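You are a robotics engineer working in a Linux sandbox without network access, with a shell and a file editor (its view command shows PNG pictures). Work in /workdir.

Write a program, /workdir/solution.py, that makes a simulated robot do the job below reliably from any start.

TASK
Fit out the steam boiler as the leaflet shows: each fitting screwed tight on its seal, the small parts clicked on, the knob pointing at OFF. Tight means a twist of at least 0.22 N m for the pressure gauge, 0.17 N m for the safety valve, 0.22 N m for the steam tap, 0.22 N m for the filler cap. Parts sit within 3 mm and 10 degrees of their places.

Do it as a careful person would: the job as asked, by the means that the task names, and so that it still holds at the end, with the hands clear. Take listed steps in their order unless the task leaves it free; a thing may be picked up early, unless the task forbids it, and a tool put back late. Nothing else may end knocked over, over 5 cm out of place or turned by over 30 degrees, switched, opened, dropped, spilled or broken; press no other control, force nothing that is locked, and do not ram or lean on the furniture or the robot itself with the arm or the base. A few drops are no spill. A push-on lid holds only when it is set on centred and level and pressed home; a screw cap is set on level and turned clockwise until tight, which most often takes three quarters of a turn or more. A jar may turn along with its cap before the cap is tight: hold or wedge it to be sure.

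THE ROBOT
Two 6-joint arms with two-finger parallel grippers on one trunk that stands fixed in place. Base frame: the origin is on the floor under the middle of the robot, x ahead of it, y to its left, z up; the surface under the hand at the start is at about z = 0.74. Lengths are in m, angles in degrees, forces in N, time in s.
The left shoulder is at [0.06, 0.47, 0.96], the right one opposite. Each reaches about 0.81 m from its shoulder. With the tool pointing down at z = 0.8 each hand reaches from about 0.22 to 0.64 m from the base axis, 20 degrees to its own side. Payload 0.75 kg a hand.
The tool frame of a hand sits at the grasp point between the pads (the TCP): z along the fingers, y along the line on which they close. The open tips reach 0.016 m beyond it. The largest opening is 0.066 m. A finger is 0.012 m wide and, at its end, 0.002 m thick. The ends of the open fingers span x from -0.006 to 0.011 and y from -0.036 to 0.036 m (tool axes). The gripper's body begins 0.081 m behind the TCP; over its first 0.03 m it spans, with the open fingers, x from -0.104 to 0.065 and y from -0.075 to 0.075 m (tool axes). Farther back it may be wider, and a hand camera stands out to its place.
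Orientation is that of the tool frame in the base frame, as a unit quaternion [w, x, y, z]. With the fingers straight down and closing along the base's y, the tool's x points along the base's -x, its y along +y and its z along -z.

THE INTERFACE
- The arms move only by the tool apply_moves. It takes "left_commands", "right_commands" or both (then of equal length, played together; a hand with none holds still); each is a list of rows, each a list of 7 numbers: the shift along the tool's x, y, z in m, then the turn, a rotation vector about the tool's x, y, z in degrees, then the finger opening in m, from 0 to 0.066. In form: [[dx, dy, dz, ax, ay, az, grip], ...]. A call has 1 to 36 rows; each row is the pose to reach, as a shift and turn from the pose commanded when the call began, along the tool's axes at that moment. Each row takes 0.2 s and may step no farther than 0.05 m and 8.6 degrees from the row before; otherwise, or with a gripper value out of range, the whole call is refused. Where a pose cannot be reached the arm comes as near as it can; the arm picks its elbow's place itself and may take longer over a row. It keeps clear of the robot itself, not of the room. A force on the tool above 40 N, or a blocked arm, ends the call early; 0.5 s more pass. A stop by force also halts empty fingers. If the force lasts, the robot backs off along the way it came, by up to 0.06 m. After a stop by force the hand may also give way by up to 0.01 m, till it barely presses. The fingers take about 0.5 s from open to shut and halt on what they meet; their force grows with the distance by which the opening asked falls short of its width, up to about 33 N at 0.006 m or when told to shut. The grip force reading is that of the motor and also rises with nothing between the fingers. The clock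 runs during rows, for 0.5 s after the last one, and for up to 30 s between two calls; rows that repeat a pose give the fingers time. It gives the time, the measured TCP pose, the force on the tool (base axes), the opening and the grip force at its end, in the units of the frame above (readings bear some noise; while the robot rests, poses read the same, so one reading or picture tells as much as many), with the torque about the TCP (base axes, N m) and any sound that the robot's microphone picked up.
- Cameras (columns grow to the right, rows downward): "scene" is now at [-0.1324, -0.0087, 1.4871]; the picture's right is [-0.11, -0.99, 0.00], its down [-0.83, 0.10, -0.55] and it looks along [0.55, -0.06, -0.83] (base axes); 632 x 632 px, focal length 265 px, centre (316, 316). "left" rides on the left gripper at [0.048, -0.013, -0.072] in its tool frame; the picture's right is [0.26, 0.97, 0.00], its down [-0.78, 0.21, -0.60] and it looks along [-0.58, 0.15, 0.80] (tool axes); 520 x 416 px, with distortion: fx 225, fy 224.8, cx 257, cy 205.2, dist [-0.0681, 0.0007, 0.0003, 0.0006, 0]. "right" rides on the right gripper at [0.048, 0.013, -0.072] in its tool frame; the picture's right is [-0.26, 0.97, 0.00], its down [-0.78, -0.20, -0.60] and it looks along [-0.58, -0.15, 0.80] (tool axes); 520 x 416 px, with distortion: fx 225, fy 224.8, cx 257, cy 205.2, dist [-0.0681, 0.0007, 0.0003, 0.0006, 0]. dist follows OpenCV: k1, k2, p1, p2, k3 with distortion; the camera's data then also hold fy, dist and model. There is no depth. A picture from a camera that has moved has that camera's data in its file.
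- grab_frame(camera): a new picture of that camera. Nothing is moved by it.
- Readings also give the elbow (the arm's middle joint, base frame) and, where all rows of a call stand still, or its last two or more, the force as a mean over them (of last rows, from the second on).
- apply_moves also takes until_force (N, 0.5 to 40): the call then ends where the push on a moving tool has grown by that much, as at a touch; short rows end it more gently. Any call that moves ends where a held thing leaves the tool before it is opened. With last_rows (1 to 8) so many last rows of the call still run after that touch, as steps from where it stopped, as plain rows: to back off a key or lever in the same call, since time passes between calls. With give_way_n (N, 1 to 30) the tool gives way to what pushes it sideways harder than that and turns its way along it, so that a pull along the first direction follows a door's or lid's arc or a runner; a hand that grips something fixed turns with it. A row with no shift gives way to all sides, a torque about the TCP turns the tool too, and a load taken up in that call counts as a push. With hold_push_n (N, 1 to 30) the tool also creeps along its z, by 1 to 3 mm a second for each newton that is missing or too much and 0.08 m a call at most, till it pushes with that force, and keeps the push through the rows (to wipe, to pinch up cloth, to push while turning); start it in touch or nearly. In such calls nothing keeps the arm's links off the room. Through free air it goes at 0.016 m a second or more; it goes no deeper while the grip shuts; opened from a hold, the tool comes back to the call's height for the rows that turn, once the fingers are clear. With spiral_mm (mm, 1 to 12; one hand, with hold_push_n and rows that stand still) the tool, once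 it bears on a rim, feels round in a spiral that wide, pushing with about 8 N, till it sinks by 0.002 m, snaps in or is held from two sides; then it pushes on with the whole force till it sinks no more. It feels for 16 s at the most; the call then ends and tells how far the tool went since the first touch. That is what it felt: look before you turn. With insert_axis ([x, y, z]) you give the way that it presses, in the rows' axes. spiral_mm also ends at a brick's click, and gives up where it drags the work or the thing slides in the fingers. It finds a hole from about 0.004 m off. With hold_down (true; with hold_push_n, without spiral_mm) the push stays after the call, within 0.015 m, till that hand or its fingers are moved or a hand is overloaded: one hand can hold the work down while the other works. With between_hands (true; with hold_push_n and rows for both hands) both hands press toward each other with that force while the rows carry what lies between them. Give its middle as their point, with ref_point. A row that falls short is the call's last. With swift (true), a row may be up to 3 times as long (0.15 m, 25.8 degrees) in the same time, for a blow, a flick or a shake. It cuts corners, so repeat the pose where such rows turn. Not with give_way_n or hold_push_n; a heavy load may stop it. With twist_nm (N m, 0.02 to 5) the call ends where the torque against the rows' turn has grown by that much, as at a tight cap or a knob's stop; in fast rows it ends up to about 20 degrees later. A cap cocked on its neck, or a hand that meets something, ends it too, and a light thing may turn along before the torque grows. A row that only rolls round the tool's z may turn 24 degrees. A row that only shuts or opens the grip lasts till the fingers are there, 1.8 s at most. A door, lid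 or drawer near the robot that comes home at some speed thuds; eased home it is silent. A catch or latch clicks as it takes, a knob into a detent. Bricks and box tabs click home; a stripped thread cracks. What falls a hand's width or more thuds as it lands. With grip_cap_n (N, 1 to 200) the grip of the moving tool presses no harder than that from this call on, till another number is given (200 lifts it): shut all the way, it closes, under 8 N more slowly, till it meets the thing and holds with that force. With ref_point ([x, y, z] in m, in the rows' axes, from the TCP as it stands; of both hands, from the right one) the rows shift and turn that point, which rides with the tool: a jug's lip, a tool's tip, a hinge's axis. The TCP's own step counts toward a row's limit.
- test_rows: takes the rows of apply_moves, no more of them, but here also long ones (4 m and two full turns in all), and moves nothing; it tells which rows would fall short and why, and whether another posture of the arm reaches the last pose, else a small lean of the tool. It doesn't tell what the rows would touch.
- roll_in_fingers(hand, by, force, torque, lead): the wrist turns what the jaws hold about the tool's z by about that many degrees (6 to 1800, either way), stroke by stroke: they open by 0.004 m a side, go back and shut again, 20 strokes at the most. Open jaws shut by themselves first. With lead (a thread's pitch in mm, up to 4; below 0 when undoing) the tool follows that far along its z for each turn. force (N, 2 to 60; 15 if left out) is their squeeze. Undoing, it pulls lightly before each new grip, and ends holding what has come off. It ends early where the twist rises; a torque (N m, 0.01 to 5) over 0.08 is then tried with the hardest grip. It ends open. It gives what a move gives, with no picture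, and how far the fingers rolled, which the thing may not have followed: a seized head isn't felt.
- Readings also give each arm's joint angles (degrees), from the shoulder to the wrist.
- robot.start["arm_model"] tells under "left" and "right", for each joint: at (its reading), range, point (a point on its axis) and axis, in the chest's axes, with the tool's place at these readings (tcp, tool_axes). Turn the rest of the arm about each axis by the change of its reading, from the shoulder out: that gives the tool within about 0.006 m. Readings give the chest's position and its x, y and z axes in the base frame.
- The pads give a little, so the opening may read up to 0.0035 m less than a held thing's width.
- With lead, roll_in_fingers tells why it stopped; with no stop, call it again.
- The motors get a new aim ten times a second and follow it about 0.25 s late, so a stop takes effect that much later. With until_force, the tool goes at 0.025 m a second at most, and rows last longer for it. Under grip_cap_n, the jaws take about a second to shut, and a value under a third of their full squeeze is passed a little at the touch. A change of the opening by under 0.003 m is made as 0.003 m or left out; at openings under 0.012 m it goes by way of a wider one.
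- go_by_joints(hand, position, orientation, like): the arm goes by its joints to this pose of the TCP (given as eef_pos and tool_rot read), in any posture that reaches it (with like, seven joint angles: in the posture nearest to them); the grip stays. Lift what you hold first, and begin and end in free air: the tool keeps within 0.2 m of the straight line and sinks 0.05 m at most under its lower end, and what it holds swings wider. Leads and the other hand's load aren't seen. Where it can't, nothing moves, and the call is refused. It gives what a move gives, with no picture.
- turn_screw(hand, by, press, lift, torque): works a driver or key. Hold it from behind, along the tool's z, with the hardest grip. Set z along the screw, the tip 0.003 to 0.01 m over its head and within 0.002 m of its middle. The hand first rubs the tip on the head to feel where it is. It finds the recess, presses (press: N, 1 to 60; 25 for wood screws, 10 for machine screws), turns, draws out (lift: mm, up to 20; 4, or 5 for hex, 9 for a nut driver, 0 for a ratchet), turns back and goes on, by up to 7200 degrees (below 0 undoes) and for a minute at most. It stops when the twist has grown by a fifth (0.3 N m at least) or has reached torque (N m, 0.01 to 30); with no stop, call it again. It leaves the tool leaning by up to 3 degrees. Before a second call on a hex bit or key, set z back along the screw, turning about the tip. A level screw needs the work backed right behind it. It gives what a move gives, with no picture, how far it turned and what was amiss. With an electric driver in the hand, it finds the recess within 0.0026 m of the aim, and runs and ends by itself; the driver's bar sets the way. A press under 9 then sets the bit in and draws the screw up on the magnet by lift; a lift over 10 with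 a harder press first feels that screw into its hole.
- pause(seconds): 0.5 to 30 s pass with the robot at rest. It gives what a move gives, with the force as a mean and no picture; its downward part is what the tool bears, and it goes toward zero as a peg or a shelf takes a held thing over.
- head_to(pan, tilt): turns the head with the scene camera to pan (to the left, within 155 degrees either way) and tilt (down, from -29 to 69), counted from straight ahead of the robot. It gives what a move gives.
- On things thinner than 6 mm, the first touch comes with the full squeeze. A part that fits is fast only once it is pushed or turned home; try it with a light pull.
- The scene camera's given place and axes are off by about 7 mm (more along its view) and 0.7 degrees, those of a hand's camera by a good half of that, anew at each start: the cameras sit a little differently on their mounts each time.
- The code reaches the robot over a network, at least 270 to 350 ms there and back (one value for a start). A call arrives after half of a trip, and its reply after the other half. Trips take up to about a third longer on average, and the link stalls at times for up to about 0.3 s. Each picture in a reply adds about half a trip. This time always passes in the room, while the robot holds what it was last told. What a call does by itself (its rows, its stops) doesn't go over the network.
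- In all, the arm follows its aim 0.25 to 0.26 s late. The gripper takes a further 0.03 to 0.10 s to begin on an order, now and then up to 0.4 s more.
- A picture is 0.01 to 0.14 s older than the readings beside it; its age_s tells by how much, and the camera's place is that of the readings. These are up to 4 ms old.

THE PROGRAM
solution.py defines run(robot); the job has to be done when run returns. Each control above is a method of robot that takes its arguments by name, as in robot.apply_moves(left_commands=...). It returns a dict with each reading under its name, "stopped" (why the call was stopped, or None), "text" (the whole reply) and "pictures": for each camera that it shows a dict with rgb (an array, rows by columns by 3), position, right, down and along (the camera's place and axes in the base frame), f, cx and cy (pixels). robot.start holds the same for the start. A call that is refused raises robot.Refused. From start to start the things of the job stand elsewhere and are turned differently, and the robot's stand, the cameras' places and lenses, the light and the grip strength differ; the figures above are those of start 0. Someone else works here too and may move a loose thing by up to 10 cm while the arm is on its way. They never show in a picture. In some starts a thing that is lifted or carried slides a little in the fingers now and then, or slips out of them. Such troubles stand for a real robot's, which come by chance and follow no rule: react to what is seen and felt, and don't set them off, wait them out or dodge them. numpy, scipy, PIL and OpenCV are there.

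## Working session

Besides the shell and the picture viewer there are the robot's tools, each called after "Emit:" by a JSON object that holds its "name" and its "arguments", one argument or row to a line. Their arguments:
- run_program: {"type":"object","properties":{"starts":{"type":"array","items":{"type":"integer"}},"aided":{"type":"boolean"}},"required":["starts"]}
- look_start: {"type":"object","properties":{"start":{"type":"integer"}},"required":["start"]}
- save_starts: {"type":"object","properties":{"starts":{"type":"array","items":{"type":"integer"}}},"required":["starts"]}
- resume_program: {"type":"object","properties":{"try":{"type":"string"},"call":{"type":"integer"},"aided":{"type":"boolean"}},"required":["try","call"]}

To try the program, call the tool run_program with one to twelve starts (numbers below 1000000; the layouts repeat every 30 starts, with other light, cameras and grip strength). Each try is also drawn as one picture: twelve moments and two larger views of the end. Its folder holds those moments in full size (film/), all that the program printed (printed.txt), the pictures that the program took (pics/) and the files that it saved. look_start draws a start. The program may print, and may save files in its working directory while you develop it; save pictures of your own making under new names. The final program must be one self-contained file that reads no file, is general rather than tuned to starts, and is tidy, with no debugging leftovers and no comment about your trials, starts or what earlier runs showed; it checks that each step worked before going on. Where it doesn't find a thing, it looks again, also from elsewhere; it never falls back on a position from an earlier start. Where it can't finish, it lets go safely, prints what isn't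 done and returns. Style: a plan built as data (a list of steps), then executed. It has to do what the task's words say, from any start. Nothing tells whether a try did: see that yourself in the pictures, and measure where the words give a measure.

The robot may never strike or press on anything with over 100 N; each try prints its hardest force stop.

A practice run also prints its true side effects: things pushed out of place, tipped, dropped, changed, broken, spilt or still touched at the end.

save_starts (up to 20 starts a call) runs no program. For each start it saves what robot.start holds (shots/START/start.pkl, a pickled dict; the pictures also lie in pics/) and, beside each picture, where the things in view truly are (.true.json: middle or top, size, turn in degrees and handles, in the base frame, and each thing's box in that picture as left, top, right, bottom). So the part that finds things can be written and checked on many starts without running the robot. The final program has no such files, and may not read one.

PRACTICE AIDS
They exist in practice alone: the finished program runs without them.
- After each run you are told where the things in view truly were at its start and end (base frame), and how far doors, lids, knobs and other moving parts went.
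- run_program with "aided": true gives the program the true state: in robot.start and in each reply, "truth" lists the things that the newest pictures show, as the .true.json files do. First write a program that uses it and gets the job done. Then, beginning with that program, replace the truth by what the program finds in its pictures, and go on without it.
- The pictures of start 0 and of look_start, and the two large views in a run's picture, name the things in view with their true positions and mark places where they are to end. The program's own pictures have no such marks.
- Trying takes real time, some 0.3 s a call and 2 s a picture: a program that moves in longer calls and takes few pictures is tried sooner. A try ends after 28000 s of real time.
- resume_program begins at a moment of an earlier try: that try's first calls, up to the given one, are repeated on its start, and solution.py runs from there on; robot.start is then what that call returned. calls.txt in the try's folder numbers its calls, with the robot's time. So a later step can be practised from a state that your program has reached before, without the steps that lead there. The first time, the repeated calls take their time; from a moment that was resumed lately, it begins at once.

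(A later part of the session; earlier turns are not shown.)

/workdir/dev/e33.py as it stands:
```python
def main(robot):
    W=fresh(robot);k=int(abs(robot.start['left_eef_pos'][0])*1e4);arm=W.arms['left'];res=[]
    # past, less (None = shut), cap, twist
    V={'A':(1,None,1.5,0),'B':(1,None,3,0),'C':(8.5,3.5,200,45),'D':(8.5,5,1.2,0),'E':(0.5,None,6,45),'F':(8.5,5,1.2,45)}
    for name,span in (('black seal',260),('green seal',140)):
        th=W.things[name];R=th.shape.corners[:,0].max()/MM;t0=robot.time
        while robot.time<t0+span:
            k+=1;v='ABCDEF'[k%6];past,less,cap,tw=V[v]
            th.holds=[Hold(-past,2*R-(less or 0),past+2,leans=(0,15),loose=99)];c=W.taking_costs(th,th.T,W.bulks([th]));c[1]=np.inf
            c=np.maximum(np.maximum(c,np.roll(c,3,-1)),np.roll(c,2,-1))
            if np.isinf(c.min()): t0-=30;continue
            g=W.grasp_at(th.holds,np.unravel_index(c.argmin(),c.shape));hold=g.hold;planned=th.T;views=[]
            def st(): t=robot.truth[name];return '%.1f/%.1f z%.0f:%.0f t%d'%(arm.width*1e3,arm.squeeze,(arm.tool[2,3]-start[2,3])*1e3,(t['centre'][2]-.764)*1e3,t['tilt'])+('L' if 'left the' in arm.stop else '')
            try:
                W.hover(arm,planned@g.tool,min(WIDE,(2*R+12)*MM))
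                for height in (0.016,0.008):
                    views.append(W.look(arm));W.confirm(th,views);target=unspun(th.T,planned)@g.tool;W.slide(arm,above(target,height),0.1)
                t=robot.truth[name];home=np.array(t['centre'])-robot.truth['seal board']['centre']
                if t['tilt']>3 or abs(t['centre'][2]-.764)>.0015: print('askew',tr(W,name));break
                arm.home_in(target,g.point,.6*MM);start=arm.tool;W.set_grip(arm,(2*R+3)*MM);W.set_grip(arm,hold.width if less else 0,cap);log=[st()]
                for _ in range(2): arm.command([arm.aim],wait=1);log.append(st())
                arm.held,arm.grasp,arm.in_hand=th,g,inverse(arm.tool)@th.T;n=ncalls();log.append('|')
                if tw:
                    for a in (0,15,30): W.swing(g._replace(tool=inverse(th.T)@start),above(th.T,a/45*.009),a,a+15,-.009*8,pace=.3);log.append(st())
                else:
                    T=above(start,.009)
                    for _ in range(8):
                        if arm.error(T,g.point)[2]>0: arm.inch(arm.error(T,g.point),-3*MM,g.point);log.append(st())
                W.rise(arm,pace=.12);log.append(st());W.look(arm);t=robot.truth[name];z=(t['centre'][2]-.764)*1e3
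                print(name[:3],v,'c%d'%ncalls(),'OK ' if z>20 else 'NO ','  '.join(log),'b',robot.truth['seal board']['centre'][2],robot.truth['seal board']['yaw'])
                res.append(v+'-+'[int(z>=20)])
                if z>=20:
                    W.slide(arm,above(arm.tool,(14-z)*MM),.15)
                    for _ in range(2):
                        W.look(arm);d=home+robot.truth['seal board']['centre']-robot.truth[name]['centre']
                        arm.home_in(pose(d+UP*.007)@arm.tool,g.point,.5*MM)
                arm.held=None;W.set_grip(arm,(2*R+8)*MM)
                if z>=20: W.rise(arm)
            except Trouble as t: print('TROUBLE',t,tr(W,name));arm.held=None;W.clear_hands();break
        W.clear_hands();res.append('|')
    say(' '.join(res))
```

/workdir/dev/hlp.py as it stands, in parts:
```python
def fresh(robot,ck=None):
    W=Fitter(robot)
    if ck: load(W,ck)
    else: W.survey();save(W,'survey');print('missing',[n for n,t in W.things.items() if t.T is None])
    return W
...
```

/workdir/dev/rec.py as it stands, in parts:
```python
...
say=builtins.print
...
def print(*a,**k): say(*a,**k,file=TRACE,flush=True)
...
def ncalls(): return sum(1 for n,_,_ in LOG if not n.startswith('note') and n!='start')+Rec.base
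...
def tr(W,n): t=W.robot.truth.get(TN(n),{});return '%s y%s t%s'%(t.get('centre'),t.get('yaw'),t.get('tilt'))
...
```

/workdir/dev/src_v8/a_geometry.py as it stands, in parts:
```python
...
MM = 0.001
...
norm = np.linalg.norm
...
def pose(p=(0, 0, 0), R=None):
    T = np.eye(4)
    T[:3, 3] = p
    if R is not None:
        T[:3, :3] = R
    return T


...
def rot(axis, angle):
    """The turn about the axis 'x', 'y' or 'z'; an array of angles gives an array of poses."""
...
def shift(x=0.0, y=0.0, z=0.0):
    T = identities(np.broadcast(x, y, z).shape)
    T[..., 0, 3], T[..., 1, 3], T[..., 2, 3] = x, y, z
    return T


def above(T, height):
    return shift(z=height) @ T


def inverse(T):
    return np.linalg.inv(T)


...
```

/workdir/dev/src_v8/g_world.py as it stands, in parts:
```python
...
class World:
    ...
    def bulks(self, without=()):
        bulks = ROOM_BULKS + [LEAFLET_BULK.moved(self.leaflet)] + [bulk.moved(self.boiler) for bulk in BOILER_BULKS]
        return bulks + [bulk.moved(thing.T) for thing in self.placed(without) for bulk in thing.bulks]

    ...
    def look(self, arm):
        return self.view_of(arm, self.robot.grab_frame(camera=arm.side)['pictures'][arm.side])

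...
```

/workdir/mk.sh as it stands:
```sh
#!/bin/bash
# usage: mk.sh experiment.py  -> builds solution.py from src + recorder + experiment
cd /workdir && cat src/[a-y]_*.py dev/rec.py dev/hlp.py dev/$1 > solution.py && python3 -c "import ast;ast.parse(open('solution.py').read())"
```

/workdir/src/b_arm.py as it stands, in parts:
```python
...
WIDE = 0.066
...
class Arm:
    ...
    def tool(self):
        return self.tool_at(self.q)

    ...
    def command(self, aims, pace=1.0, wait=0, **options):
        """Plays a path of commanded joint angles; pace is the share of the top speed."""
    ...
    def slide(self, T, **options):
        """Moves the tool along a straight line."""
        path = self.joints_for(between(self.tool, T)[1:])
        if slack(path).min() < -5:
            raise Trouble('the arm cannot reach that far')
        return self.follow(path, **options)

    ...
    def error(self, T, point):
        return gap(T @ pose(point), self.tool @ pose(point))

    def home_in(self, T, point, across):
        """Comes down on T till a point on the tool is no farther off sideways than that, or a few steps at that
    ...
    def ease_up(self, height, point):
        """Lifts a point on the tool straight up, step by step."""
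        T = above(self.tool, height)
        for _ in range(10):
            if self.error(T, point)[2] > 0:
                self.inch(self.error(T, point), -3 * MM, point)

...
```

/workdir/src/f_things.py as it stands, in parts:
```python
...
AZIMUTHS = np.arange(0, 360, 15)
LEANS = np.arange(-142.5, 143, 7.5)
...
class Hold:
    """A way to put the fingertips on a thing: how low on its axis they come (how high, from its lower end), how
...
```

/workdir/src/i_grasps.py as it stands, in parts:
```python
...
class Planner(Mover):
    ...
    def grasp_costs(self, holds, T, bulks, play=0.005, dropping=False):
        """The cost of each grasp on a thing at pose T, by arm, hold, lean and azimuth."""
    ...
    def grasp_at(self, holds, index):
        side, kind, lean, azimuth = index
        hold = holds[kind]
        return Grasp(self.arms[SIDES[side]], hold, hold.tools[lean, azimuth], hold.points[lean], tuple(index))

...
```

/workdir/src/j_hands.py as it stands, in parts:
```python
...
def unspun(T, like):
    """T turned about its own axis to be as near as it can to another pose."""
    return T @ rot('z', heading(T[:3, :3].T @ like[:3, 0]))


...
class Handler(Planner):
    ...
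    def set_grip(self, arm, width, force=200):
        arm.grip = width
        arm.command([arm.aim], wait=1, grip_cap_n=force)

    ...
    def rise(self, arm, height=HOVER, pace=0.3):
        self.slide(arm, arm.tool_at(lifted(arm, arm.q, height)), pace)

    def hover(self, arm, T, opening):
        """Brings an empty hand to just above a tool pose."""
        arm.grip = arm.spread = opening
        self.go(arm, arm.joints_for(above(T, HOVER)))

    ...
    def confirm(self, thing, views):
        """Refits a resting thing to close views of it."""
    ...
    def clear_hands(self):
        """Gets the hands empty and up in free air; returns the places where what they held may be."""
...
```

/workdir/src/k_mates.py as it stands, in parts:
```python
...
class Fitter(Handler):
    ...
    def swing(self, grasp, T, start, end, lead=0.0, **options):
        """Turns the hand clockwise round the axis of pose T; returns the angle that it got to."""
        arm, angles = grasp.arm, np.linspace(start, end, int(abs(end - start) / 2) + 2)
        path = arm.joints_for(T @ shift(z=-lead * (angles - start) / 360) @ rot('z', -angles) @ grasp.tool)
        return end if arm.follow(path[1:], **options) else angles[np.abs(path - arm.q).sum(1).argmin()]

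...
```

```bash
cd /workdir; for v in A C D; do grep -h "^bla $v" runs/076_*/trace.txt | sed 's/ z0:0 t0//g; s/ z-0:0 t0//g; s/  */ /g; s/ t0//g' | cut -c1-230 | head -9; done; grep -h "^gre [CD]" runs/076_*/trace.txt | sed 's/ z0:0 t0//g; s/ z-0:0 t0//g; s/  */ /g; s/ t0//g' | cut -c1-230|head -12
```

```text
bla A c71 NO 51.4/4.1 51.4/4.1 51.4/3.7 | 51.4/3.7 z1:1 51.1/2.6 z4:4 51.1/4.0 z8:4 0.0/17.7 z11:0 0.0/17.0 z51:0 b 0.754 -118.0
bla A c116 NO 51.5/2.1 51.5/2.2 51.5/1.6 | 51.5/2.4 z2:2 51.5/1.7 z3:3 50.9/3.9 z9:5 t4 0.0/3.7 z13:0 0.0/3.8 z53:0 b 0.754 -69.0
bla A c104 NO 51.3/4.5 51.3/3.7 51.3/3.5 | 51.3/3.6 z2:2 51.3/3.6 z3:3 0.0/14.7 z10:0 0.0/15.4 z46:0 b 0.754 -58.0
bla A c72 NO 51.3/4.2 51.3/3.4 51.3/3.2 | 51.3/3.6 z3:3 50.7/2.2 z5:4 0.0/24.3 z9:0 0.0/23.9 z46:0 b 0.754 -107.0
bla A c123 NO 49.7/3.4 49.7/3.2 49.7/3.6 | 49.7/3.4 z2:2 49.7/3.9 z3:3 48.9/5.0 z8:3 t1 49.7/3.5 z10:3 t3 0.0/0.1 z51:0 b 0.754 -62.0
bla A c125 NO 49.6/2.4 49.6/2.3 49.6/2.4 | 49.6/2.1 z3:4 49.3/3.1 z6:4 0.0/7.4 z9:0 0.0/7.4 z49:0 b 0.754 -67.0
bla A c185 NO 51.3/2.5 51.3/2.1 51.3/2.2 | 51.3/2.4 z1:1 51.3/2.3 z4:4 0.0/6.3 z8:0 0.0/6.1 z10:0 0.0/5.9 z51:0 b 0.754 -99.0
bla A c216 NO 51.0/4.4 51.0/3.8 51.0/4.0 | 51.0/3.9 z2:2 50.7/3.2 z4:4 50.3/1.5 z7:5 t3 0.0/1.3 z12:0 0.0/0.7 z53:0 b 0.754 -90.0
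bla C c113 OK 49.6/3.4 z-1:1 49.6/3.7 z-1:1 49.6/3.4 z-1:1 | 49.6/3.1 z0:2 48.5/0.5 z5:7 48.5/0.4 z10:11 48.5/0.0 z48:50 t1 b 0.754 -118.0
bla C c177 NO 50.6/5.8 z-1:0 t1 50.6/5.7 z-1:0 t1 50.6/5.1 z-1:0 t1 | 50.6/5.1 z0:2 49.3/5.0 z10:0 49.6/5.5 z9:0 t1 47.7/0.1 z46:0 b 0.754 -69.0
bla C c153 OK 49.5/2.4 z0:1 t3 49.5/3.1 z0:1 t3 49.5/2.8 z0:1 t3 | 48.9/0.6 z-0:2 t1 48.8/0.4 z5:7 t1 48.8/1.0 z11:13 t1 48.8/0.6 z48:50 t1 b 0.754 -58.0
bla C c123 NO 50.7/8.7 50.7/9.4 50.7/9.2 | 50.7/8.4 z1:1 50.7/9.3 z7:4 t1 49.3/4.9 z10:4 t3 47.6/0.1 z47:0 b 0.754 -107.0
bla C c174 OK 48.6/0.1 48.6/0.1 48.6/0.0 | 48.6/0.1 z3:3 t1 48.6/0.1 z6:5 48.6/0.0 z10:9 48.6/0.0 z48:47 b 0.754 -63.0
bla C c171 OK 49.8/3.9 z-1:2 t5 49.8/4.5 z-1:2 t5 49.8/4.1 z-1:2 t5 | 49.8/3.8 z2:5 t5 49.1/2.6 z4:5 t4 49.6/3.4 z10:7 t12 48.7/0.5 z49:45 t13 b 0.754 -68.0
bla C c74 OK 49.1/0.1 z-1:0 49.1/0.3 z-1:0 49.1/0.8 z-1:0 | 49.0/0.2 49.1/0.5 z8:7 t7 49.1/0.2 z8:6 t7 49.1/0.5 z48:46 t7 b 0.754 -63.0
bla C c79 NO 50.5/12.3 z-1:0 t1 50.5/12.8 z-1:0 t1 50.5/12.4 z-1:0 t1 | 50.5/12.7 z0:2 t1 50.9/11.3 z6:0 49.8/7.6 z11:4 t1 47.5/0.0 z49:0 b 0.754 -99.0
bla C c92 OK 49.3/3.5 49.3/3.6 49.3/3.8 | 49.3/3.7 48.3/0.1 z6:5 48.3/0.5 z10:9 48.6/0.6 z51:50 t1 b 0.754 -90.0
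bla D c151 NO 48.5/2.5 48.5/2.9 48.5/2.9 | 48.5/3.0 z2:2 47.7/0.7 z5:5 t1 48.1/2.5 z10:7 t10 47.4/0.1 z47:0 b 0.754 -118.0
bla D c208 NO 49.0/2.7 z-0:2 t1 49.0/2.8 z-0:2 t1 49.0/3.4 z-0:2 t1 | 49.0/3.3 z1:2 t1 49.0/3.2 z3:4 t1 48.0/2.1 z8:6 t8 50.9/3.4 z12:7 t14 46.1/0.0 z48:2 t20 b 0.754 -69.0
bla D c200 NO 50.8/3.8 50.8/3.2 50.8/3.3 | 50.8/3.7 z1:1 50.3/1.7 z5:4 50.4/2.6 z6:4 t1 50.6/4.0 z12:5 t5 46.5/0.0 z48:0 b 0.754 -57.0
bla D c149 NO 49.3/2.0 z-2:1 49.3/1.8 z-2:1 49.3/2.3 z-2:1 | 49.3/1.6 z-1:2 49.3/1.8 z2:4 t4 48.6/3.8 z6:7 t12 47.6/1.0 z9:6 t14 47.3/0.0 z12:7 t17 47.3/0.0 z52:0 b 0.754 -106.0
bla D c210 NO 49.4/2.5 49.4/2.9 49.4/2.6 | 49.4/2.9 z1:1 t1 50.2/3.8 z5:2 t6 49.4/1.9 z9:5 t6 49.4/4.4 z13:6 t7 45.0/0.0 z52:0 b 0.754 -62.0
bla D c201 NO 50.4/3.7 50.4/3.1 50.4/3.4 | 50.4/3.4 z2:2 50.0/1.9 z6:5 t2 49.3/3.9 z9:1 t3 47.7/0.1 z49:0 b 0.754 -68.0
bla D c104 NO 51.1/3.2 51.1/3.8 51.1/4.1 | 51.1/3.8 z2:3 51.1/3.5 z4:4 50.8/2.7 z10:6 t5 45.2/0.0 z50:0 b 0.754 -63.0
bla D c99 OK 49.8/0.6 49.8/1.0 49.8/1.5 | 49.8/1.0 z2:2 49.8/1.2 z4:4 49.8/1.2 z7:7 49.8/0.9 z10:10 49.8/1.4 z52:52 t1 b 0.754 -99.0
bla D c137 NO 47.9/3.4 47.9/3.6 47.9/4.2 | 47.9/3.4 z1:1 49.6/3.4 z6:0 49.6/3.5 z8:2 49.0/1.3 z12:4 t1 47.9/0.1 z51:0 b 0.754 -89.0
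gre C c131 OK 28.5/5.1 z-0:1 t3 28.5/4.6 z-0:1 t3 28.5/4.7 z-0:1 t3 | 28.5/4.8 z3:4 t3 27.3/0.7 z5:5 t6 27.3/0.6 z11:11 t5 27.3/0.5 z52:51 t5 b 0.754 -55.0
gre D c170 NO 28.2/1.6 z-1:0 t1 28.2/1.7 z-1:0 t1 28.2/1.6 z-1:0 t1 | 28.2/2.1 z-0:1 t1 26.0/1.5 z5:0 27.6/3.7 z8:3 27.3/3.9 z12:4 25.7/0.2 z51:0 b 0.754 -55.0
gre C c252 NO 28.9/9.3 z-0:0 t1 28.9/8.6 z-0:0 t1 28.9/8.7 z-0:0 t1 | 28.9/9.3 z1:1 t2 28.1/7.1 z6:4 t3 28.1/7.0 z9:4 t2 25.9/0.0 z48:0 b 0.754 -118.0
gre D c274 OK 27.8/3.1 27.8/3.0 27.8/2.4 | 27.8/2.6 27.4/0.5 z6:4 t2 27.8/2.9 z9:3 t13 27.0/1.4 z48:40 t14 b 0.754 -118.0
gre C c304 NO 26.9/32.2 z1:0 26.9/31.8 z1:0L 26.9/31.8 z1:0 | 26.9/31.7 z3:3 28.8/6.4 z8:3 t14 28.8/9.2 z7:3 t13 25.9/0.1 z48:0 b 0.754 -70.0
gre D c325 NO 28.8/3.4 28.8/3.5 28.8/3.7 | 28.2/1.1 z5:4 27.8/4.1 z9:0 23.7/0.0 z49:0 b 0.754 -78.0
gre C c120 NO 26.9/28.9 z-1:0L 26.9/29.2 z-1:0 26.9/28.7 z-1:0 | 26.9/29.2 z1:1 27.9/6.1 z10:2 27.9/6.1 z9:2 25.7/0.0 z50:0 b 0.754 -101.0
gre D c150 OK 28.1/1.2 z-0:0 t1 28.1/1.1 z-0:0 t1 28.1/1.5 z-0:0 t1 | 28.1/1.3 z2:3 t1 23.8/0.9 z5:6 t1 23.8/0.6 z8:8 t1 24.0/1.1 z12:12 t1 23.8/0.8 z50:50 t1 b 0.754 -101.0
gre C c336 NO 28.9/9.6 z0:0 t1 28.9/9.8 z0:0 t1 28.9/9.4 z-0:0 t1 | 28.9/10.2 z0:0 t1 28.9/9.6 z6:4 t1 27.8/6.1 z8:3 t10 26.0/0.1 z48:0 b 0.754 -60.0
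gre D c362 OK 28.3/3.1 z-0:0 t2 28.3/4.1 z-0:0 t2 28.3/3.8 z-0:0 t2 | 28.3/3.9 z2:2 t2 28.1/3.9 z5:5 t7 26.3/2.1 z8:5 t16 26.5/2.5 z8:6 t16 25.7/1.1 z13:8 t26 26.0/0.8 z53:48 t26 b 0.754 -60.0
gre C c214 NO 28.6/8.4 z-0:0 t1 28.6/8.5 z-0:0 t1 28.6/8.9 z-0:0 t1 | 28.6/7.8 z3:3 t2 28.6/8.4 z4:4 t1 28.8/8.6 z9:4 t2 25.7/0.0 z48:0 b 0.754 -64.0
gre D c244 NO 27.5/2.3 27.5/2.8 27.5/1.9 | 27.5/2.5 z2:2 27.2/0.9 z4:4 29.2/3.0 z9:5 t8 29.9/3.5 z12:0 t1 25.0/0.1 z52:0 b 0.754 -64.0
```

```bash
cd /workdir/dev; python3 - <<'E'
s=open('e33.py').read()
s=s.replace("V={'A':(1,None,1.5,0),'B':(1,None,3,0),'C':(8.5,3.5,200,45),'D':(8.5,5,1.2,0),'E':(0.5,None,6,45),'F':(8.5,5,1.2,45)}",
 "P=[(0,.002),(25,.006),(50,.009),(75,.012)];Q=[(0,.002),(40,.006),(0,.009),(40,.012)];V={'A':(8.5,1.7,200,P),'B':(8.5,2.4,200,Q),'C':(8.5,3,200,P),'D':(8.5,1.7,200,Q),'E':(8.5,2.4,200,P),'F':(8.5,3,200,Q)}")
s=s.replace("past,less,cap,tw=V[v]","past,less,cap,tw=V[v];less*=1 if name[0]=='b' else .7")
s=s.replace("c=np.maximum(np.maximum(c,np.roll(c,3,-1)),np.roll(c,2,-1))","c=np.max([np.roll(c,i,-1) for i in range(6)],0)")
s=s.replace("for a in (0,15,30): W.swing(g._replace(tool=inverse(th.T)@start),above(th.T,a/45*.009),a,a+15,-.009*8,pace=.3);log.append(st())",
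 "for (a,h),(b,j) in zip(tw,tw[1:]): W.swing(g._replace(tool=inverse(th.T)@start),above(th.T,h),a,b,-(j-h)*360/(b-a),pace=.5);log.append(st())")
s=s.replace("                for _ in range(2): arm.command([arm.aim],wait=1);log.append(st())\n","")
s=s.replace("('black seal',260),('green seal',140)","('black seal',200),('green seal',200)")
s=s.replace("""                if z>=20:
                    W.slide""","""                if z>=20:
                    T=arm.tool;W.slide(arm,pose([0,-.1,.03])@T,.5);W.slide(arm,T,.5);W.look(arm);print('     carried',st());z=(robot.truth[name]['centre'][2]-.764)*1e3
                if z>=20:
                    W.slide""")
open('e34.py','w').write(s)
E
cd ..; ./mk.sh e34.py
```

```text
(no output)
```

Emit:
{"name": "run_program", "arguments": {
  "starts": [37,60,62,64,65,69,70,76],
  "aided": true
}}

```text
start 37: the program ran to its end; ended at 551 s after 310 calls; force stops 0; side effects: none; picture: runs/077_start37/film.png
truly, at the start (base frame, m): blue seal middle [0.441, 0.448, 0.764], turned -54.0 degrees; red seal middle [0.482, 0.391, 0.764], turned -54.0 degrees; green seal middle [0.502, 0.492, 0.764], turned -54.0 degrees; black seal middle [0.543, 0.435, 0.764], turned -54.0 degrees; strainer middle [0.309, 0.444, 0.759], turned -17.0 degrees; pressure gauge middle [0.49, -0.227, 0.772], turned 36.0 degrees; safety valve middle [0.326, 0.063, 0.753], turned -97.0 degrees; steam tap middle [0.277, -0.228, 0.751], turned 92.0 degrees; filler cap middle [0.64, -0.113, 0.763], turned -146.0 degrees; red handwheel middle [0.393, -0.296, 0.748], turned -108.0 degrees; green lamp lens middle [0.572, 0.279, 0.748], turned -122.0 degrees; heat knob middle [0.275, -0.036, 0.75], turned -177.0 degrees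; blue outlet stopper middle [0.47, -0.334, 0.75], turned -109.0 degrees; stopper stand middle [0.305, -0.105, 0.75], turned -90.0 degrees; fitting board middle [0.484, -0.169, 0.75], turned -90.0 degrees; seal board middle [0.494, 0.443, 0.754], turned -54.0 degrees
truly, at the end (base frame, m): blue seal middle [0.438, 0.447, 0.764], turned -54.0 degrees; red seal middle [0.479, 0.39, 0.764], turned -54.0 degrees; green seal middle [0.498, 0.491, 0.764], turned 98.0 degrees; black seal middle [0.54, 0.433, 0.764], turned 73.0 degrees; strainer middle [0.309, 0.444, 0.759], turned -17.0 degrees; pressure gauge middle [0.49, -0.227, 0.772], turned 36.0 degrees; safety valve middle [0.326, 0.063, 0.753], turned -97.0 degrees; steam tap middle [0.277, -0.228, 0.751], turned 92.0 degrees; filler cap middle [0.64, -0.113, 0.763], turned -146.0 degrees; red handwheel middle [0.393, -0.296, 0.748], turned -108.0 degrees; red lamp lens middle [0.601, 0.075, 0.748], turned 77.0 degrees; heat knob middle [0.275, -0.036, 0.75], turned -177.0 degrees; blue outlet stopper middle [0.47, -0.334, 0.75], turned -109.0 degrees; seal board middle [0.49, 0.442, 0.754], turned -54.0 degrees; leaflet middle [0.776, 0.191, 0.873], turned -74.0 degrees; fitting board middle [0.484, -0.169, 0.75], turned -90.0 degrees
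F+ A- B+ C+ | D+ E+ F+ A+ |

start 60: the program ran to its end; ended at 439 s after 233 calls; force stops 0; side effects: none; picture: runs/077_start60/film.png
truly, at the start (base frame, m): blue seal middle [0.454, 0.379, 0.764], turned -118.0 degrees; red seal middle [0.421, 0.317, 0.764], turned -118.0 degrees; green seal middle [0.52, 0.344, 0.764], turned -118.0 degrees; black seal middle [0.488, 0.282, 0.764], turned -118.0 degrees; strainer middle [0.291, 0.23, 0.759], turned 105.0 degrees; pressure gauge middle [0.568, -0.437, 0.762], turned 49.0 degrees; safety valve middle [0.642, -0.298, 0.753], turned 118.0 degrees; steam tap middle [0.306, -0.402, 0.751], turned 27.0 degrees; filler cap middle [0.57, -0.311, 0.773], turned 96.0 degrees; red handwheel middle [0.374, -0.261, 0.748], turned -95.0 degrees; green lamp lens middle [0.317, -0.007, 0.748], turned -40.0 degrees; heat knob middle [0.69, -0.182, 0.75], turned -176.0 degrees; blue outlet stopper middle [0.388, -0.466, 0.75], turned -123.0 degrees; stopper stand middle [0.305, -0.205, 0.75], turned -90.0 degrees; seal board middle [0.473, 0.329, 0.754], turned -118.0 degrees; fitting board middle [0.5, -0.305, 0.75], turned -90.0 degrees
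truly, at the end (base frame, m): blue seal middle [0.446, 0.377, 0.764], turned -118.0 degrees; red seal middle [0.414, 0.315, 0.764], turned -118.0 degrees; green seal middle [0.513, 0.343, 0.764], turned 73.0 degrees; black seal middle [0.477, 0.281, 0.767], turned 143.0 degrees; strainer middle [0.291, 0.23, 0.759], turned 105.0 degrees; pressure gauge middle [0.568, -0.437, 0.762], turned 49.0 degrees; safety valve middle [0.642, -0.298, 0.753], turned 118.0 degrees; steam tap middle [0.306, -0.402, 0.751], turned 27.0 degrees; filler cap middle [0.57, -0.311, 0.773], turned 96.0 degrees; red handwheel middle [0.374, -0.261, 0.748], turned -95.0 degrees; green lamp lens middle [0.317, -0.007, 0.748], turned -40.0 degrees; heat knob middle [0.69, -0.182, 0.75], turned -176.0 degrees; blue outlet stopper middle [0.388, -0.466, 0.75], turned -123.0 degrees; seal board middle [0.465, 0.328, 0.754], turned -118.0 degrees; stopper stand middle [0.305, -0.205, 0.75], turned -90.0 degrees; leaflet middle [0.787, 0.07, 0.873], turned -85.0 degrees
A- B- | D- E+ F- A- B+ |

start 62: the program ran to its end; ended at 408 s after 213 calls; force stops 0; side effects: none; picture: runs/077_start62/film.png
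truly, at the start (base frame, m): red seal middle [0.566, 0.25, 0.764], turned -68.0 degrees; black seal middle [0.636, 0.278, 0.764], turned -68.0 degrees; strainer middle [0.333, 0.272, 0.759], turned -127.0 degrees; pressure gauge middle [0.337, -0.143, 0.762], turned 113.0 degrees; safety valve middle [0.58, -0.449, 0.763], turned -31.0 degrees; steam tap middle [0.666, -0.078, 0.751], turned -86.0 degrees; filler cap middle [0.606, -0.383, 0.773], turned -116.0 degrees; red handwheel middle [0.528, -0.553, 0.748], turned -112.0 degrees; red lamp lens middle [0.327, 0.062, 0.748], turned -59.0 degrees; green lamp lens middle [0.562, 0.145, 0.748], turned 55.0 degrees; heat knob middle [0.336, -0.434, 0.75], turned 135.0 degrees; blue outlet stopper middle [0.421, -0.275, 0.75], turned 83.0 degrees; stopper stand middle [0.355, -0.255, 0.75], turned -90.0 degrees; fitting board middle [0.577, -0.393, 0.75], turned -90.0 degrees; seal board middle [0.59, 0.298, 0.754], turned -68.0 degrees
truly, at the end (base frame, m): blue seal middle [0.54, 0.314, 0.764], turned -69.0 degrees; red seal middle [0.565, 0.249, 0.764], turned -69.0 degrees; green seal middle [0.617, 0.328, 0.762], turned 46.0 degrees; black seal middle [0.635, 0.277, 0.764], turned -107.0 degrees; strainer middle [0.333, 0.272, 0.759], turned -127.0 degrees; pressure gauge middle [0.337, -0.143, 0.762], turned 113.0 degrees; safety valve middle [0.58, -0.449, 0.763], turned -31.0 degrees; steam tap middle [0.666, -0.078, 0.751], turned -86.0 degrees; filler cap middle [0.606, -0.383, 0.773], turned -116.0 degrees; red handwheel middle [0.528, -0.553, 0.748], turned -112.0 degrees; red lamp lens middle [0.327, 0.062, 0.748], turned -59.0 degrees; heat knob middle [0.336, -0.434, 0.75], turned 135.0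 degrees; blue outlet stopper middle [0.421, -0.275, 0.75], turned 83.0 degrees; seal board middle [0.59, 0.296, 0.754], turned -69.0 degrees; stopper stand middle [0.355, -0.255, 0.75], turned -90.0 degrees; leaflet middle [0.828, 0.015, 0.873], turned -93.0 degrees
F- | B+ C+ D+ E+ |

start 64: the program ran to its end; ended at 366 s after 203 calls; force stops 0; side effects: none; picture: runs/077_start64/film.png
truly, at the start (base frame, m): blue seal middle [0.508, 0.372, 0.764], turned -58.0 degrees; red seal middle [0.545, 0.313, 0.764], turned -58.0 degrees; green seal middle [0.571, 0.413, 0.764], turned -58.0 degrees; black seal middle [0.609, 0.353, 0.764], turned -58.0 degrees; strainer middle [0.352, 0.346, 0.759], turned 160.0 degrees; safety valve middle [0.307, -0.347, 0.753], turned 113.0 degrees; steam tap middle [0.301, -0.278, 0.751], turned -166.0 degrees; filler cap middle [0.648, -0.114, 0.763], turned 159.0 degrees; red handwheel middle [0.414, -0.27, 0.748], turned 94.0 degrees; green lamp lens middle [0.324, 0.14, 0.748], turned -124.0 degrees; heat knob middle [0.337, -0.037, 0.75], turned -26.0 degrees; blue outlet stopper middle [0.516, -0.12, 0.75], turned -1.0 degrees; stopper stand middle [0.355, -0.155, 0.75], turned -90.0 degrees; seal board middle [0.56, 0.364, 0.754], turned -58.0 degrees
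truly, at the end (base frame, m): blue seal middle [0.506, 0.373, 0.764], turned -58.0 degrees; red seal middle [0.543, 0.314, 0.764], turned -58.0 degrees; green seal middle [0.571, 0.412, 0.764], turned -94.0 degrees; black seal middle [0.608, 0.352, 0.764], turned 114.0 degrees; strainer middle [0.352, 0.346, 0.759], turned 160.0 degrees; safety valve middle [0.307, -0.347, 0.753], turned 113.0 degrees; steam tap middle [0.301, -0.278, 0.751], turned -166.0 degrees; filler cap middle [0.648, -0.114, 0.763], turned 159.0 degrees; red handwheel middle [0.414, -0.27, 0.748], turned 94.0 degrees; green lamp lens middle [0.324, 0.14, 0.748], turned -124.0 degrees; heat knob middle [0.337, -0.037, 0.75], turned -26.0 degrees; blue outlet stopper middle [0.516, -0.12, 0.75], turned -1.0 degrees; seal board middle [0.559, 0.364, 0.754], turned -58.0 degrees; stopper stand middle [0.355, -0.155, 0.75], turned -90.0 degrees; leaflet middle [0.827, 0.13, 0.873], turned -91.0 degrees; fitting board middle [0.55, -0.255, 0.75], turned -90.0 degrees
F+ A+ B+ C- | |

start 65: the program ran to its end; ended at 262 s after 116 calls; force stops 0; side effects: none; picture: runs/077_start65/film.png
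truly, at the start (base frame, m): blue seal middle [0.488, 0.408, 0.764], turned -101.0 degrees; red seal middle [0.475, 0.34, 0.764], turned -101.0 degrees; green seal middle [0.562, 0.394, 0.764], turned -101.0 degrees; black seal middle [0.549, 0.326, 0.764], turned -101.0 degrees; strainer middle [0.343, 0.398, 0.759], turned -115.0 degrees; pressure gauge middle [0.604, -0.074, 0.762], turned -105.0 degrees; safety valve middle [0.354, -0.378, 0.753], turned -91.0 degrees; steam tap middle [0.525, -0.177, 0.751], turned 84.0 degrees; filler cap middle [0.359, -0.439, 0.763], turned -54.0 degrees; red handwheel middle [0.306, -0.247, 0.748], turned 153.0 degrees; red lamp lens middle [0.296, 0.169, 0.748], turned 131.0 degrees; heat knob middle [0.724, -0.221, 0.75], turned 177.0 degrees; blue outlet stopper middle [0.383, -0.137, 0.75], turned 97.0 degrees; stopper stand middle [0.305, -0.155, 0.75], turned -90.0 degrees; fitting board middle [0.439, -0.294, 0.75], turned -81.0 degrees; seal board middle [0.521, 0.366, 0.754], turned -101.0 degrees
truly, at the end (base frame, m): blue seal middle [0.487, 0.41, 0.764], turned -101.0 degrees; red seal middle [0.473, 0.341, 0.764], turned -101.0 degrees; green seal middle [0.56, 0.395, 0.764], turned -140.0 degrees; black seal middle [0.546, 0.328, 0.764], turned -135.0 degrees; strainer middle [0.343, 0.398, 0.759], turned -115.0 degrees; pressure gauge middle [0.604, -0.074, 0.762], turned -105.0 degrees; safety valve middle [0.354, -0.378, 0.753], turned -91.0 degrees; steam tap middle [0.525, -0.177, 0.751], turned 84.0 degrees; filler cap middle [0.359, -0.439, 0.763], turned -54.0 degrees; red handwheel middle [0.306, -0.247, 0.748], turned 153.0 degrees; red lamp lens middle [0.296, 0.169, 0.748], turned 131.0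 degrees; heat knob middle [0.724, -0.221, 0.75], turned 177.0 degrees; blue outlet stopper middle [0.383, -0.137, 0.75], turned 97.0 degrees; seal board middle [0.519, 0.368, 0.754], turned -101.0 degrees; fitting board middle [0.439, -0.294, 0.75], turned -81.0 degrees; leaflet middle [0.772, 0.066, 0.873], turned -88.0 degrees
F- | F+ |

start 69: the program ran to its end; ended at 333 s after 149 calls; force stops 0; side effects: boiler filler seal on the floor; picture: runs/077_start69/film.png
truly, at the start (base frame, m): red seal middle [0.525, 0.375, 0.764], turned -107.0 degrees; black seal middle [0.597, 0.353, 0.764], turned -107.0 degrees; strainer middle [0.372, 0.312, 0.759], turned 167.0 degrees; pressure gauge middle [0.661, -0.211, 0.762], turned -45.0 degrees; safety valve middle [0.371, -0.292, 0.753], turned 14.0 degrees; steam tap middle [0.643, -0.147, 0.751], turned -45.0 degrees; filler cap middle [0.45, -0.418, 0.763], turned -107.0 degrees; red handwheel middle [0.421, -0.223, 0.748], turned 87.0 degrees; red lamp lens middle [0.307, 0.256, 0.748], turned 25.0 degrees; green lamp lens middle [0.352, 0.105, 0.748], turned -60.0 degrees; heat knob middle [0.636, -0.382, 0.75], turned -34.0 degrees; blue outlet stopper middle [0.379, -0.095, 0.75], turned -140.0 degrees; stopper stand middle [0.355, -0.155, 0.75], turned -90.0 degrees; seal board middle [0.574, 0.397, 0.754], turned -107.0 degrees; fitting board middle [0.55, -0.255, 0.75], turned -90.0 degrees
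truly, at the end (base frame, m): blue seal middle [0.551, 0.443, 0.764], turned -111.0 degrees; green seal middle [0.608, 0.427, 0.764], turned -168.0 degrees; black seal middle [0.169, 0.19, 0.023], turned -115.0 degrees; strainer middle [0.372, 0.312, 0.759], turned 167.0 degrees; pressure gauge middle [0.661, -0.211, 0.762], turned -45.0 degrees; safety valve middle [0.371, -0.292, 0.753], turned 14.0 degrees; steam tap middle [0.643, -0.147, 0.751], turned -45.0 degrees; filler cap middle [0.45, -0.418, 0.763], turned -107.0 degrees; red handwheel middle [0.421, -0.223, 0.748], turned 87.0 degrees; red lamp lens middle [0.307, 0.256, 0.748], turned 25.0 degrees; green lamp lens middle [0.352, 0.105, 0.748], turned -60.0 degrees; heat knob middle [0.636, -0.382, 0.75], turned -34.0 degrees; blue outlet stopper middle [0.379, -0.095, 0.75], turned -140.0 degrees; seal board middle [0.576, 0.396, 0.754], turned -111.0 degrees; stopper stand middle [0.355, -0.155, 0.75], turned -90.0 degrees; leaflet middle [0.823, 0.067, 0.873], turned -80.0 degrees
A+ B- | D- |

start 70: the program ran to its end; ended at 448 s after 256 calls; force stops 0; side effects: none; picture: runs/077_start70/film.png
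truly, at the start (base frame, m): red seal middle [0.502, 0.353, 0.764], turned -61.0 degrees; green seal middle [0.534, 0.45, 0.764], turned -61.0 degrees; black seal middle [0.568, 0.389, 0.764], turned -61.0 degrees; strainer middle [0.369, 0.337, 0.759], turned -24.0 degrees; pressure gauge middle [0.592, 0.012, 0.762], turned -103.0 degrees; safety valve middle [0.572, -0.233, 0.752], turned 31.0 degrees; steam tap middle [0.469, -0.135, 0.751], turned -77.0 degrees; filler cap middle [0.573, -0.137, 0.763], turned 34.0 degrees; red handwheel middle [0.374, -0.155, 0.748], turned 66.0 degrees; green lamp lens middle [0.27, 0.321, 0.748], turned -57.0 degrees; heat knob middle [0.311, -0.331, 0.75], turned -123.0 degrees; blue outlet stopper middle [0.301, -0.256, 0.75], turned -141.0 degrees; stopper stand middle [0.305, -0.155, 0.75], turned -90.0 degrees; seal board middle [0.52, 0.403, 0.754], turned -61.0 degrees; fitting board middle [0.476, -0.292, 0.75], turned -78.0 degrees; leaflet middle [0.754, 0.072, 0.873], turned -87.0 degrees
truly, at the end (base frame, m): blue seal middle [0.467, 0.413, 0.764], turned -58.0 degrees; green seal middle [0.529, 0.454, 0.764], turned 5.0 degrees; black seal middle [0.568, 0.395, 0.764], turned -169.0 degrees; strainer middle [0.369, 0.337, 0.759], turned -24.0 degrees; pressure gauge middle [0.592, 0.012, 0.762], turned -103.0 degrees; safety valve middle [0.572, -0.233, 0.752], turned 31.0 degrees; steam tap middle [0.469, -0.135, 0.751], turned -77.0 degrees; filler cap middle [0.573, -0.137, 0.763], turned 34.0 degrees; red handwheel middle [0.374, -0.155, 0.748], turned 66.0 degrees; red lamp lens middle [0.597, 0.178, 0.748], turned 93.0 degrees; green lamp lens middle [0.27, 0.321, 0.748], turned -57.0 degrees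; heat knob middle [0.311, -0.331, 0.75], turned -123.0 degrees; blue outlet stopper middle [0.301, -0.256, 0.75], turned -141.0 degrees; seal board middle [0.519, 0.406, 0.754], turned -57.0 degrees; fitting board middle [0.476, -0.292, 0.75], turned -78.0 degrees; stopper stand middle [0.305, -0.155, 0.75], turned -90.0 degrees
E- | A+ B+ C+ D- E+ |

start 76: the program ran to its end; ended at 272 s after 131 calls; force stops 1, the hardest at 41 N; side effects: none; picture: runs/077_start76/film.png
truly, at the start (base frame, m): blue seal middle [0.472, 0.359, 0.764], turned -99.0 degrees; red seal middle [0.461, 0.289, 0.764], turned -99.0 degrees; green seal middle [0.546, 0.347, 0.764], turned -99.0 degrees; black seal middle [0.535, 0.278, 0.764], turned -99.0 degrees; strainer middle [0.361, 0.238, 0.759], turned 127.0 degrees; pressure gauge middle [0.437, -0.251, 0.762], turned -163.0 degrees; safety valve middle [0.313, -0.238, 0.753], turned 29.0 degrees; filler cap middle [0.649, -0.16, 0.773], turned 72.0 degrees; red handwheel middle [0.329, 0.016, 0.748], turned 164.0 degrees; red lamp lens middle [0.361, 0.524, 0.748], turned -179.0 degrees; green lamp lens middle [0.663, 0.428, 0.748], turned -5.0 degrees; heat knob middle [0.348, -0.323, 0.75], turned -92.0 degrees; blue outlet stopper middle [0.374, 0.117, 0.75], turned 136.0 degrees; stopper stand middle [0.355, -0.155, 0.75], turned -90.0 degrees; fitting board middle [0.594, -0.232, 0.75], turned -91.0 degrees; seal board middle [0.506, 0.318, 0.754], turned -99.0 degrees
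truly, at the end (base frame, m): blue seal middle [0.472, 0.361, 0.764], turned -99.0 degrees; green seal middle [0.526, 0.401, 0.75], turned -168.0 degrees; black seal middle [0.544, 0.234, 0.752], turned -159.0 degrees; strainer middle [0.361, 0.238, 0.759], turned 127.0 degrees; pressure gauge middle [0.437, -0.251, 0.762], turned -163.0 degrees; safety valve middle [0.313, -0.238, 0.753], turned 29.0 degrees; filler cap middle [0.649, -0.16, 0.773], turned 72.0 degrees; red handwheel middle [0.329, 0.016, 0.748], turned 164.0 degrees; green lamp lens middle [0.663, 0.428, 0.748], turned -5.0 degrees; heat knob middle [0.348, -0.323, 0.75], turned -92.0 degrees; blue outlet stopper middle [0.374, 0.117, 0.75], turned 136.0 degrees; seal board middle [0.506, 0.32, 0.754], turned -99.0 degrees; stopper stand middle [0.355, -0.155, 0.75], turned -90.0 degrees
C+ | D- E+ |
```

```bash
cd /workdir; for d in runs/077_*; do echo == ${d:14}; tail -n +3 $d/trace.txt | sed 's/ z0:0 t0//g; s/ z-0:0 t0//g; s/  */ /g; s/ t0//g; s/ b 0.754.*//' | cut -c1-150; done
```

```text
== 37
bla F c72 OK 49.6/1.8 z-0:0 t1 | 49.0/0.3 z6:6 t1 49.0/0.4 z9:9 49.3/0.3 z13:13 t1 49.3/0.7 z52:52 t1
 carried 49.0/0.0 z53:54 t1
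bla A c102 NO 50.2/0.2 | 50.5/0.6 z6:3 t7 50.2/0.1 z9:5 t7 50.5/0.6 z13:6 t8 50.2/0.0 z51:0
bla B c118 OK 50.2/1.7 z-1:0 t1 | 50.2/0.7 z5:4 t3 49.9/0.2 z11:10 t4 49.9/0.7 z10:9 t4 49.9/0.9 z51:50 t4
 carried 49.9/0.0 z50:49 t4
bla C c154 OK 49.3/1.3 | 49.3/1.1 z5:5 t4 49.0/0.6 z11:10 t3 49.0/0.3 z11:10 t3 49.0/0.7 z50:49 t2
 carried 49.0/0.1 z50:49 t2
gre D c189 OK 29.5/0.6 z0:0 t2 | 29.1/0.6 z7:7 t2 29.1/0.8 z9:9 t2 29.1/0.6 z14:14 t2 29.1/1.2 z52:52 t2
 carried 29.1/0.8 z54:54 t2
gre E c220 OK 29.1/2.7 z-0:0 t1 | 28.5/0.4 z6:6 t3 28.5/0.5 z9:9 t3 28.5/0.0 z12:12 t4 28.5/0.4 z51:51 t4
 carried 28.5/0.2 z52:51 t4
gre F c256 OK 28.5/0.1 | 28.5/0.4 z7:5 t8 28.5/0.1 z7:0 28.5/0.0 z12:0 28.5/0.0 z52:40
 carried 28.5/0.1 z52:41 t1
gre A c292 OK 29.5/0.0 | 29.5/0.0 z6:2 29.5/0.0 z9:1 29.5/0.1 z12:3 29.5/0.6 z51:42
 carried 29.5/0.4 z51:42
== 60
bla A c67 NO 50.0/0.1 | 50.0/1.0 z4:2 t2 50.0/0.1 z11:0 50.3/0.8 z11:0 50.0/0.0 z49:0
bla B c88 NO 50.0/0.0 | 49.2/29.3 z5:2 t5 48.8/28.9 z9:5 t6 50.7/5.0 z12:2 50.0/0.0 z51:3 t8
askew [0.485, 0.281, 0.767] y142.0 t8
gre D c122 NO 29.2/0.0 | 29.2/0.0 z5:0 29.2/0.0 z8:1 29.2/0.1 z12:0 29.2/0.1 z51:0
gre E c145 OK 29.2/0.1 | 29.2/0.1 z4:2 t6 29.2/3.0 z10:1 t1 29.6/3.8 z10:1 28.5/0.2 z51:39 t3
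 carried 28.5/0.6 z49:38 t2
gre F c179 NO 29.2/8.6 z1:1 t2 | 29.6/6.3 z6:1 29.6/6.5 z8:3 t1 28.9/0.1 z14:0 28.9/0.0 z51:0
gre A c199 NO 29.6/0.0 | 29.6/0.0 z5:1 t8 29.6/0.0 z9:3 t18 28.5/28.1 z12:4 t18 28.9/0.1 z51:0
gre B c217 OK 28.9/0.1 | 28.9/0.1 z8:8 t20 28.9/0.2 z7:7 t20 28.9/0.3 z14:14 t20 28.9/0.4 z51:51 t20
 carried 28.9/0.0 z50:50 t19
== 62
bla F c65 NO 49.6/2.5 z-1:3 t7 | 49.3/0.4 z6:6 t6 49.6/1.9 z11:8 t14 49.0/0.3 z11:8 t13 49.0/0.1 z53:3 t7
askew [0.635, 0.278, 0.767] y-108.0 t7
gre B c94 OK 29.1/0.0 z0:0 t1 | 29.1/0.0 z5:5 t15 29.1/0.0 z11:10 t15 29.1/0.1 z12:11 t15 29.1/0.0 z50:49 t15
 carried 29.1/0.1 z50:49 t15
gre C c136 OK 29.4/5.1 z-0:1 t3 | 28.5/1.4 z4:4 t2 28.2/0.4 z11:6 t3 28.2/0.5 z13:8 t3 28.2/0.3 z50:45 t3
 carried 28.2/0.7 z47:42 t3
gre D c170 OK 29.1/0.1 | 29.1/0.0 z6:0 29.1/0.5 z10:5 29.4/0.6 z12:6 t6 29.4/0.8 z50:45 t6
 carried 29.4/0.3 z51:45 t6
gre E c205 OK 28.2/0.0 | 28.2/0.0 z5:6 28.2/0.1 z9:10 28.2/0.1 z14:14 t1 28.2/0.0 z50:51 t1
 carried 28.2/0.1 z49:-2 t46
== 64
bla F c64 OK 49.7/1.9 | 49.5/1.4 z3:3 t1 49.1/0.0 z12:12 t1 49.1/0.1 z9:9 t2 49.1/0.5 z48:48 t2
 carried 49.1/0.8 z45:45 t2
bla A c94 OK 50.2/0.4 | 50.2/0.2 z4:4 t7 50.2/0.1 z7:7 t7 50.2/0.0 z16:16 t8 50.2/0.1 z52:51 t8
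 carried 50.2/0.1 z49:49 t8
bla B c138 OK 50.2/0.0 | 50.2/0.2 z2:2 t4 50.2/0.0 z13:12 t8 50.2/0.1 z9:9 t8 50.2/0.2 z50:49 t7
 carried 50.2/0.0 z46:45 t7
bla C c178 NO 50.1/3.5 z-1:1 t2 | 50.1/3.8 z2:3 t1 49.1/1.7 z11:7 t13 48.8/0.0 z14:0 48.8/0.1 z49:0
TROUBLE the left arm refused a move: row 1 steps farther than a row can; nothing moved [0.571, 0.412, 0.768] y-94.0 t2
== 65
bla F c80 NO 50.8/10.7 | 50.8/12.3 z7:5 t4 50.8/12.7 z7:4 t4 50.7/8.9 z14:4 t1 47.6/0.1 z52:0
gre F c101 OK 28.6/0.1 z-3:0 | 28.6/0.0 z6:7 28.6/0.1 z9:10 28.6/0.0 z11:12 28.6/0.0 z51:52
 carried 28.6/0.0 z50:51
== 69
bla A c78 OK 50.0/0.1 | 50.0/0.1 z5:5 50.0/0.6 z7:8 50.0/0.1 z16:16 t1 50.0/0.4 z51:51 t1
 carried 50.0/0.8 z48:48 t1
bla B c108 NO 49.0/28.8 z-1:1 t2L | 50.0/0.1 z3:-741 t61 50.0/0.1 z9:-741 t61 50.0/0.0 z6:-741 t61 50.0/0.1 z45:-741 t61
TROUBLE the black seal is not where it was [0.17, 0.19, 0.023] y-117.0 t61
gre D c141 NO 28.9/0.1 | 28.9/0.0 z2:2 t5 28.9/0.1 z12:5 t22 28.9/0.0 z10:0 t90 28.9/0.0 z49:0 t90
TROUBLE the green seal is not where it was [0.608, 0.427, 0.764] y-168.0 t90
== 70
bla E c76 NO 50.7/8.8 z-0:0 t1 | 50.4/4.1 z7:0 50.4/3.8 z8:1 49.9/1.6 z13:4 t2 49.1/0.1 z51:0
TROUBLE the left arm refused a move: row 1 steps farther than a row can; nothing moved [0.566, 0.391, 0.768] y-174.0 t2
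gre A c126 OK 29.6/0.0 | 29.6/0.3 z5:2 t12 29.6/0.1 z9:4 t15 29.6/0.1 z11:6 t15 29.6/0.3 z51:46 t15
 carried 29.6/0.1 z53:48 t15
gre B c152 OK 29.1/0.5 z0:0 t1 | 28.6/0.1 z3:2 t7 28.6/0.2 z10:0 28.6/0.3 z10:1 28.6/0.1 z50:41
 carried 28.6/0.1 z51:42 t1
gre C c184 OK 28.6/0.0 | 28.6/0.0 z5:5 t1 28.6/0.1 z8:8 t1 28.6/0.1 z11:10 28.6/0.0 z51:50
 carried 28.6/0.0 z52:51
gre D c222 NO 29.6/0.0 | 29.6/0.1 z6:0 28.6/29.6 z8:1 28.6/29.7 z11:3 t1 29.6/0.1 z50:0
gre E c240 OK 28.6/0.0 | 28.6/0.3 z3:3 28.6/0.4 z9:9 t1 28.6/0.0 z11:10 t1 28.6/0.1 z50:50 t1
 carried 28.6/0.1 z51:51 t1
== 76
bla C c68 OK 49.8/2.3 | 49.4/1.4 z4:4 49.4/1.1 z11:9 t1 49.4/0.6 z13:11 49.4/1.2 z50:48 t1
!! 69 stopped in row 6 (left hand): the force on the tool passed its limit at 41 N (the readings
TROUBLE the left arm was stopped: stopped in row 6 (left hand): the force on the tool passed its limit at 41 N (the readings are from after the stop);
gre D c91 NO 29.3/0.4 | 29.3/0.4 z7:7 29.3/0.2 z6:4 t18 28.9/0.1 z13:0 28.9/0.0 z50:0
gre E c109 OK 28.9/0.0 | 28.9/0.1 z7:7 t21 28.9/0.0 z8:8 t23 28.9/0.2 z11:11 t23 28.9/0.1 z53:53 t23
 carried 28.9/0.0 z50:50 t23
TROUBLE the green seal is not where it was [0.526, 0.401, 0.75] y-168.0 t36
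```

```bash
cd /workdir/dev; cat > e35.py <<'E'
def main(robot):
    W=fresh(robot);k=int(abs(robot.start['left_eef_pos'][0])*1e4);arm=W.arms['left'];res=[]
    # roll, scoop, depth, staged lift
    V={'A':(45,5,3,0),'B':(45,7,4,0),'C':(35,7,3,0),'D':(45,3.5,3.5,4),'E':(35,4,3,4)}
    for name,span in (('black seal',100),('green seal',100),('red seal',30),('blue seal',30)):
        th=W.things[name];R=th.shape.corners[:,0].max()/MM;r=norm(th.shape.corners[:,:2],axis=1).min()/MM;t0=robot.time
        while robot.time<t0+span:
            k+=1;v='ABCDE'[k%5];roll,s,depth,lift=V[v];mid=(R+np.sqrt(r*r-12))/2
            hold=Hold(2-depth,7,depth,aside=mid,leans=(0,0));hold.widest=WIDE
            hold.tools=shift(z=2*MM)@rot('z',AZIMUTHS)@shift(y=mid*MM)@rot('x',-roll)@(rot('y',180-LEANS)@shift(*-hold.points.T))[:,None]@shift(y=-s*MM)
            th.holds=[hold];bulks=[b for b in W.bulks([th]) if norm(b.T[:2,3]-th.T[:2,3])>.004]
            c=np.where(hold.fits,W.grasp_costs([hold],th.T,bulks,.009),np.inf);c[1]=np.inf
            if np.isinf(c.min()): t0-=30;print(name,v,'no grasp');continue
            g=W.grasp_at(th.holds,np.unravel_index(c.argmin(),c.shape));planned=th.T;views=[]
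            def st(): t=robot.truth[name];return '%.1f/%.0f z%.0f:%.0f t%d'%(arm.width*1e3,arm.squeeze,(arm.tool[2,3]-start[2,3])*1e3,(t['centre'][2]-.764)*1e3,t['tilt'])+('L' if 'left the' in arm.stop else '')
            try:
                W.hover(arm,planned@g.tool,(7+2*s+14)*MM)
                for height in (0.016,0.008):
                    views.append(W.look(arm));W.confirm(th,views);target=unspun(th.T,planned)@g.tool;W.slide(arm,above(target,height),0.1)
                t=robot.truth[name]
                if t['tilt']>3 or abs(t['centre'][2]-.764)>.0015: print('askew',tr(W,name));break
                arm.home_in(target,g.point,.6*MM);start=arm.tool;e=inverse(target)[:3,:3]@-arm.error(target,g.point)[:3]*1e3;W.look(arm);log=['c%d'%ncalls(),'cost %.1f'%c.min(),str(e.round(1)),'dz%.1f'%(th.T[2,3]*1e3-762)]
                if lift:
                    W.set_grip(arm,(7+2*s-2)*MM);log.append(st());arm.ease_up((lift-1)*MM,g.point);log.append(st())
                W.set_grip(arm,0,12);log.append(st());W.look(arm);start2=arm.tool
                arm.held,arm.grasp,arm.in_hand=th,g,inverse(arm.tool)@th.T
                arm.ease_up(6*MM,g.point);log.append(st())
                W.rise(arm,pace=.12);log.append(st());W.look(arm);t=robot.truth[name];z=(t['centre'][2]-.764)*1e3
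                print(name[:3],v,'OK ' if z>20 else 'NO ','  '.join(log),'b',robot.truth['seal board']['centre'][2])
                res.append(v+'-+'[int(z>=20)])
                if z>=20:
                    T=arm.tool;W.slide(arm,above(T,.06),.8);W.slide(arm,T,.8);W.slide(arm,above(start2,.012),.15);print('     carried',st());arm.home_in(above(start2,.002),g.point,.5*MM)
                arm.held=None;W.set_grip(arm,(7+2*s+14)*MM)
                if z>=20: W.rise(arm)
            except Trouble as t: print('TROUBLE',t,tr(W,name));arm.held=None;W.clear_hands();break
        W.clear_hands();res.append('|')
    say(' '.join(res))
E
cd ..; ./mk.sh e35.py
```

```text
(no output)
```

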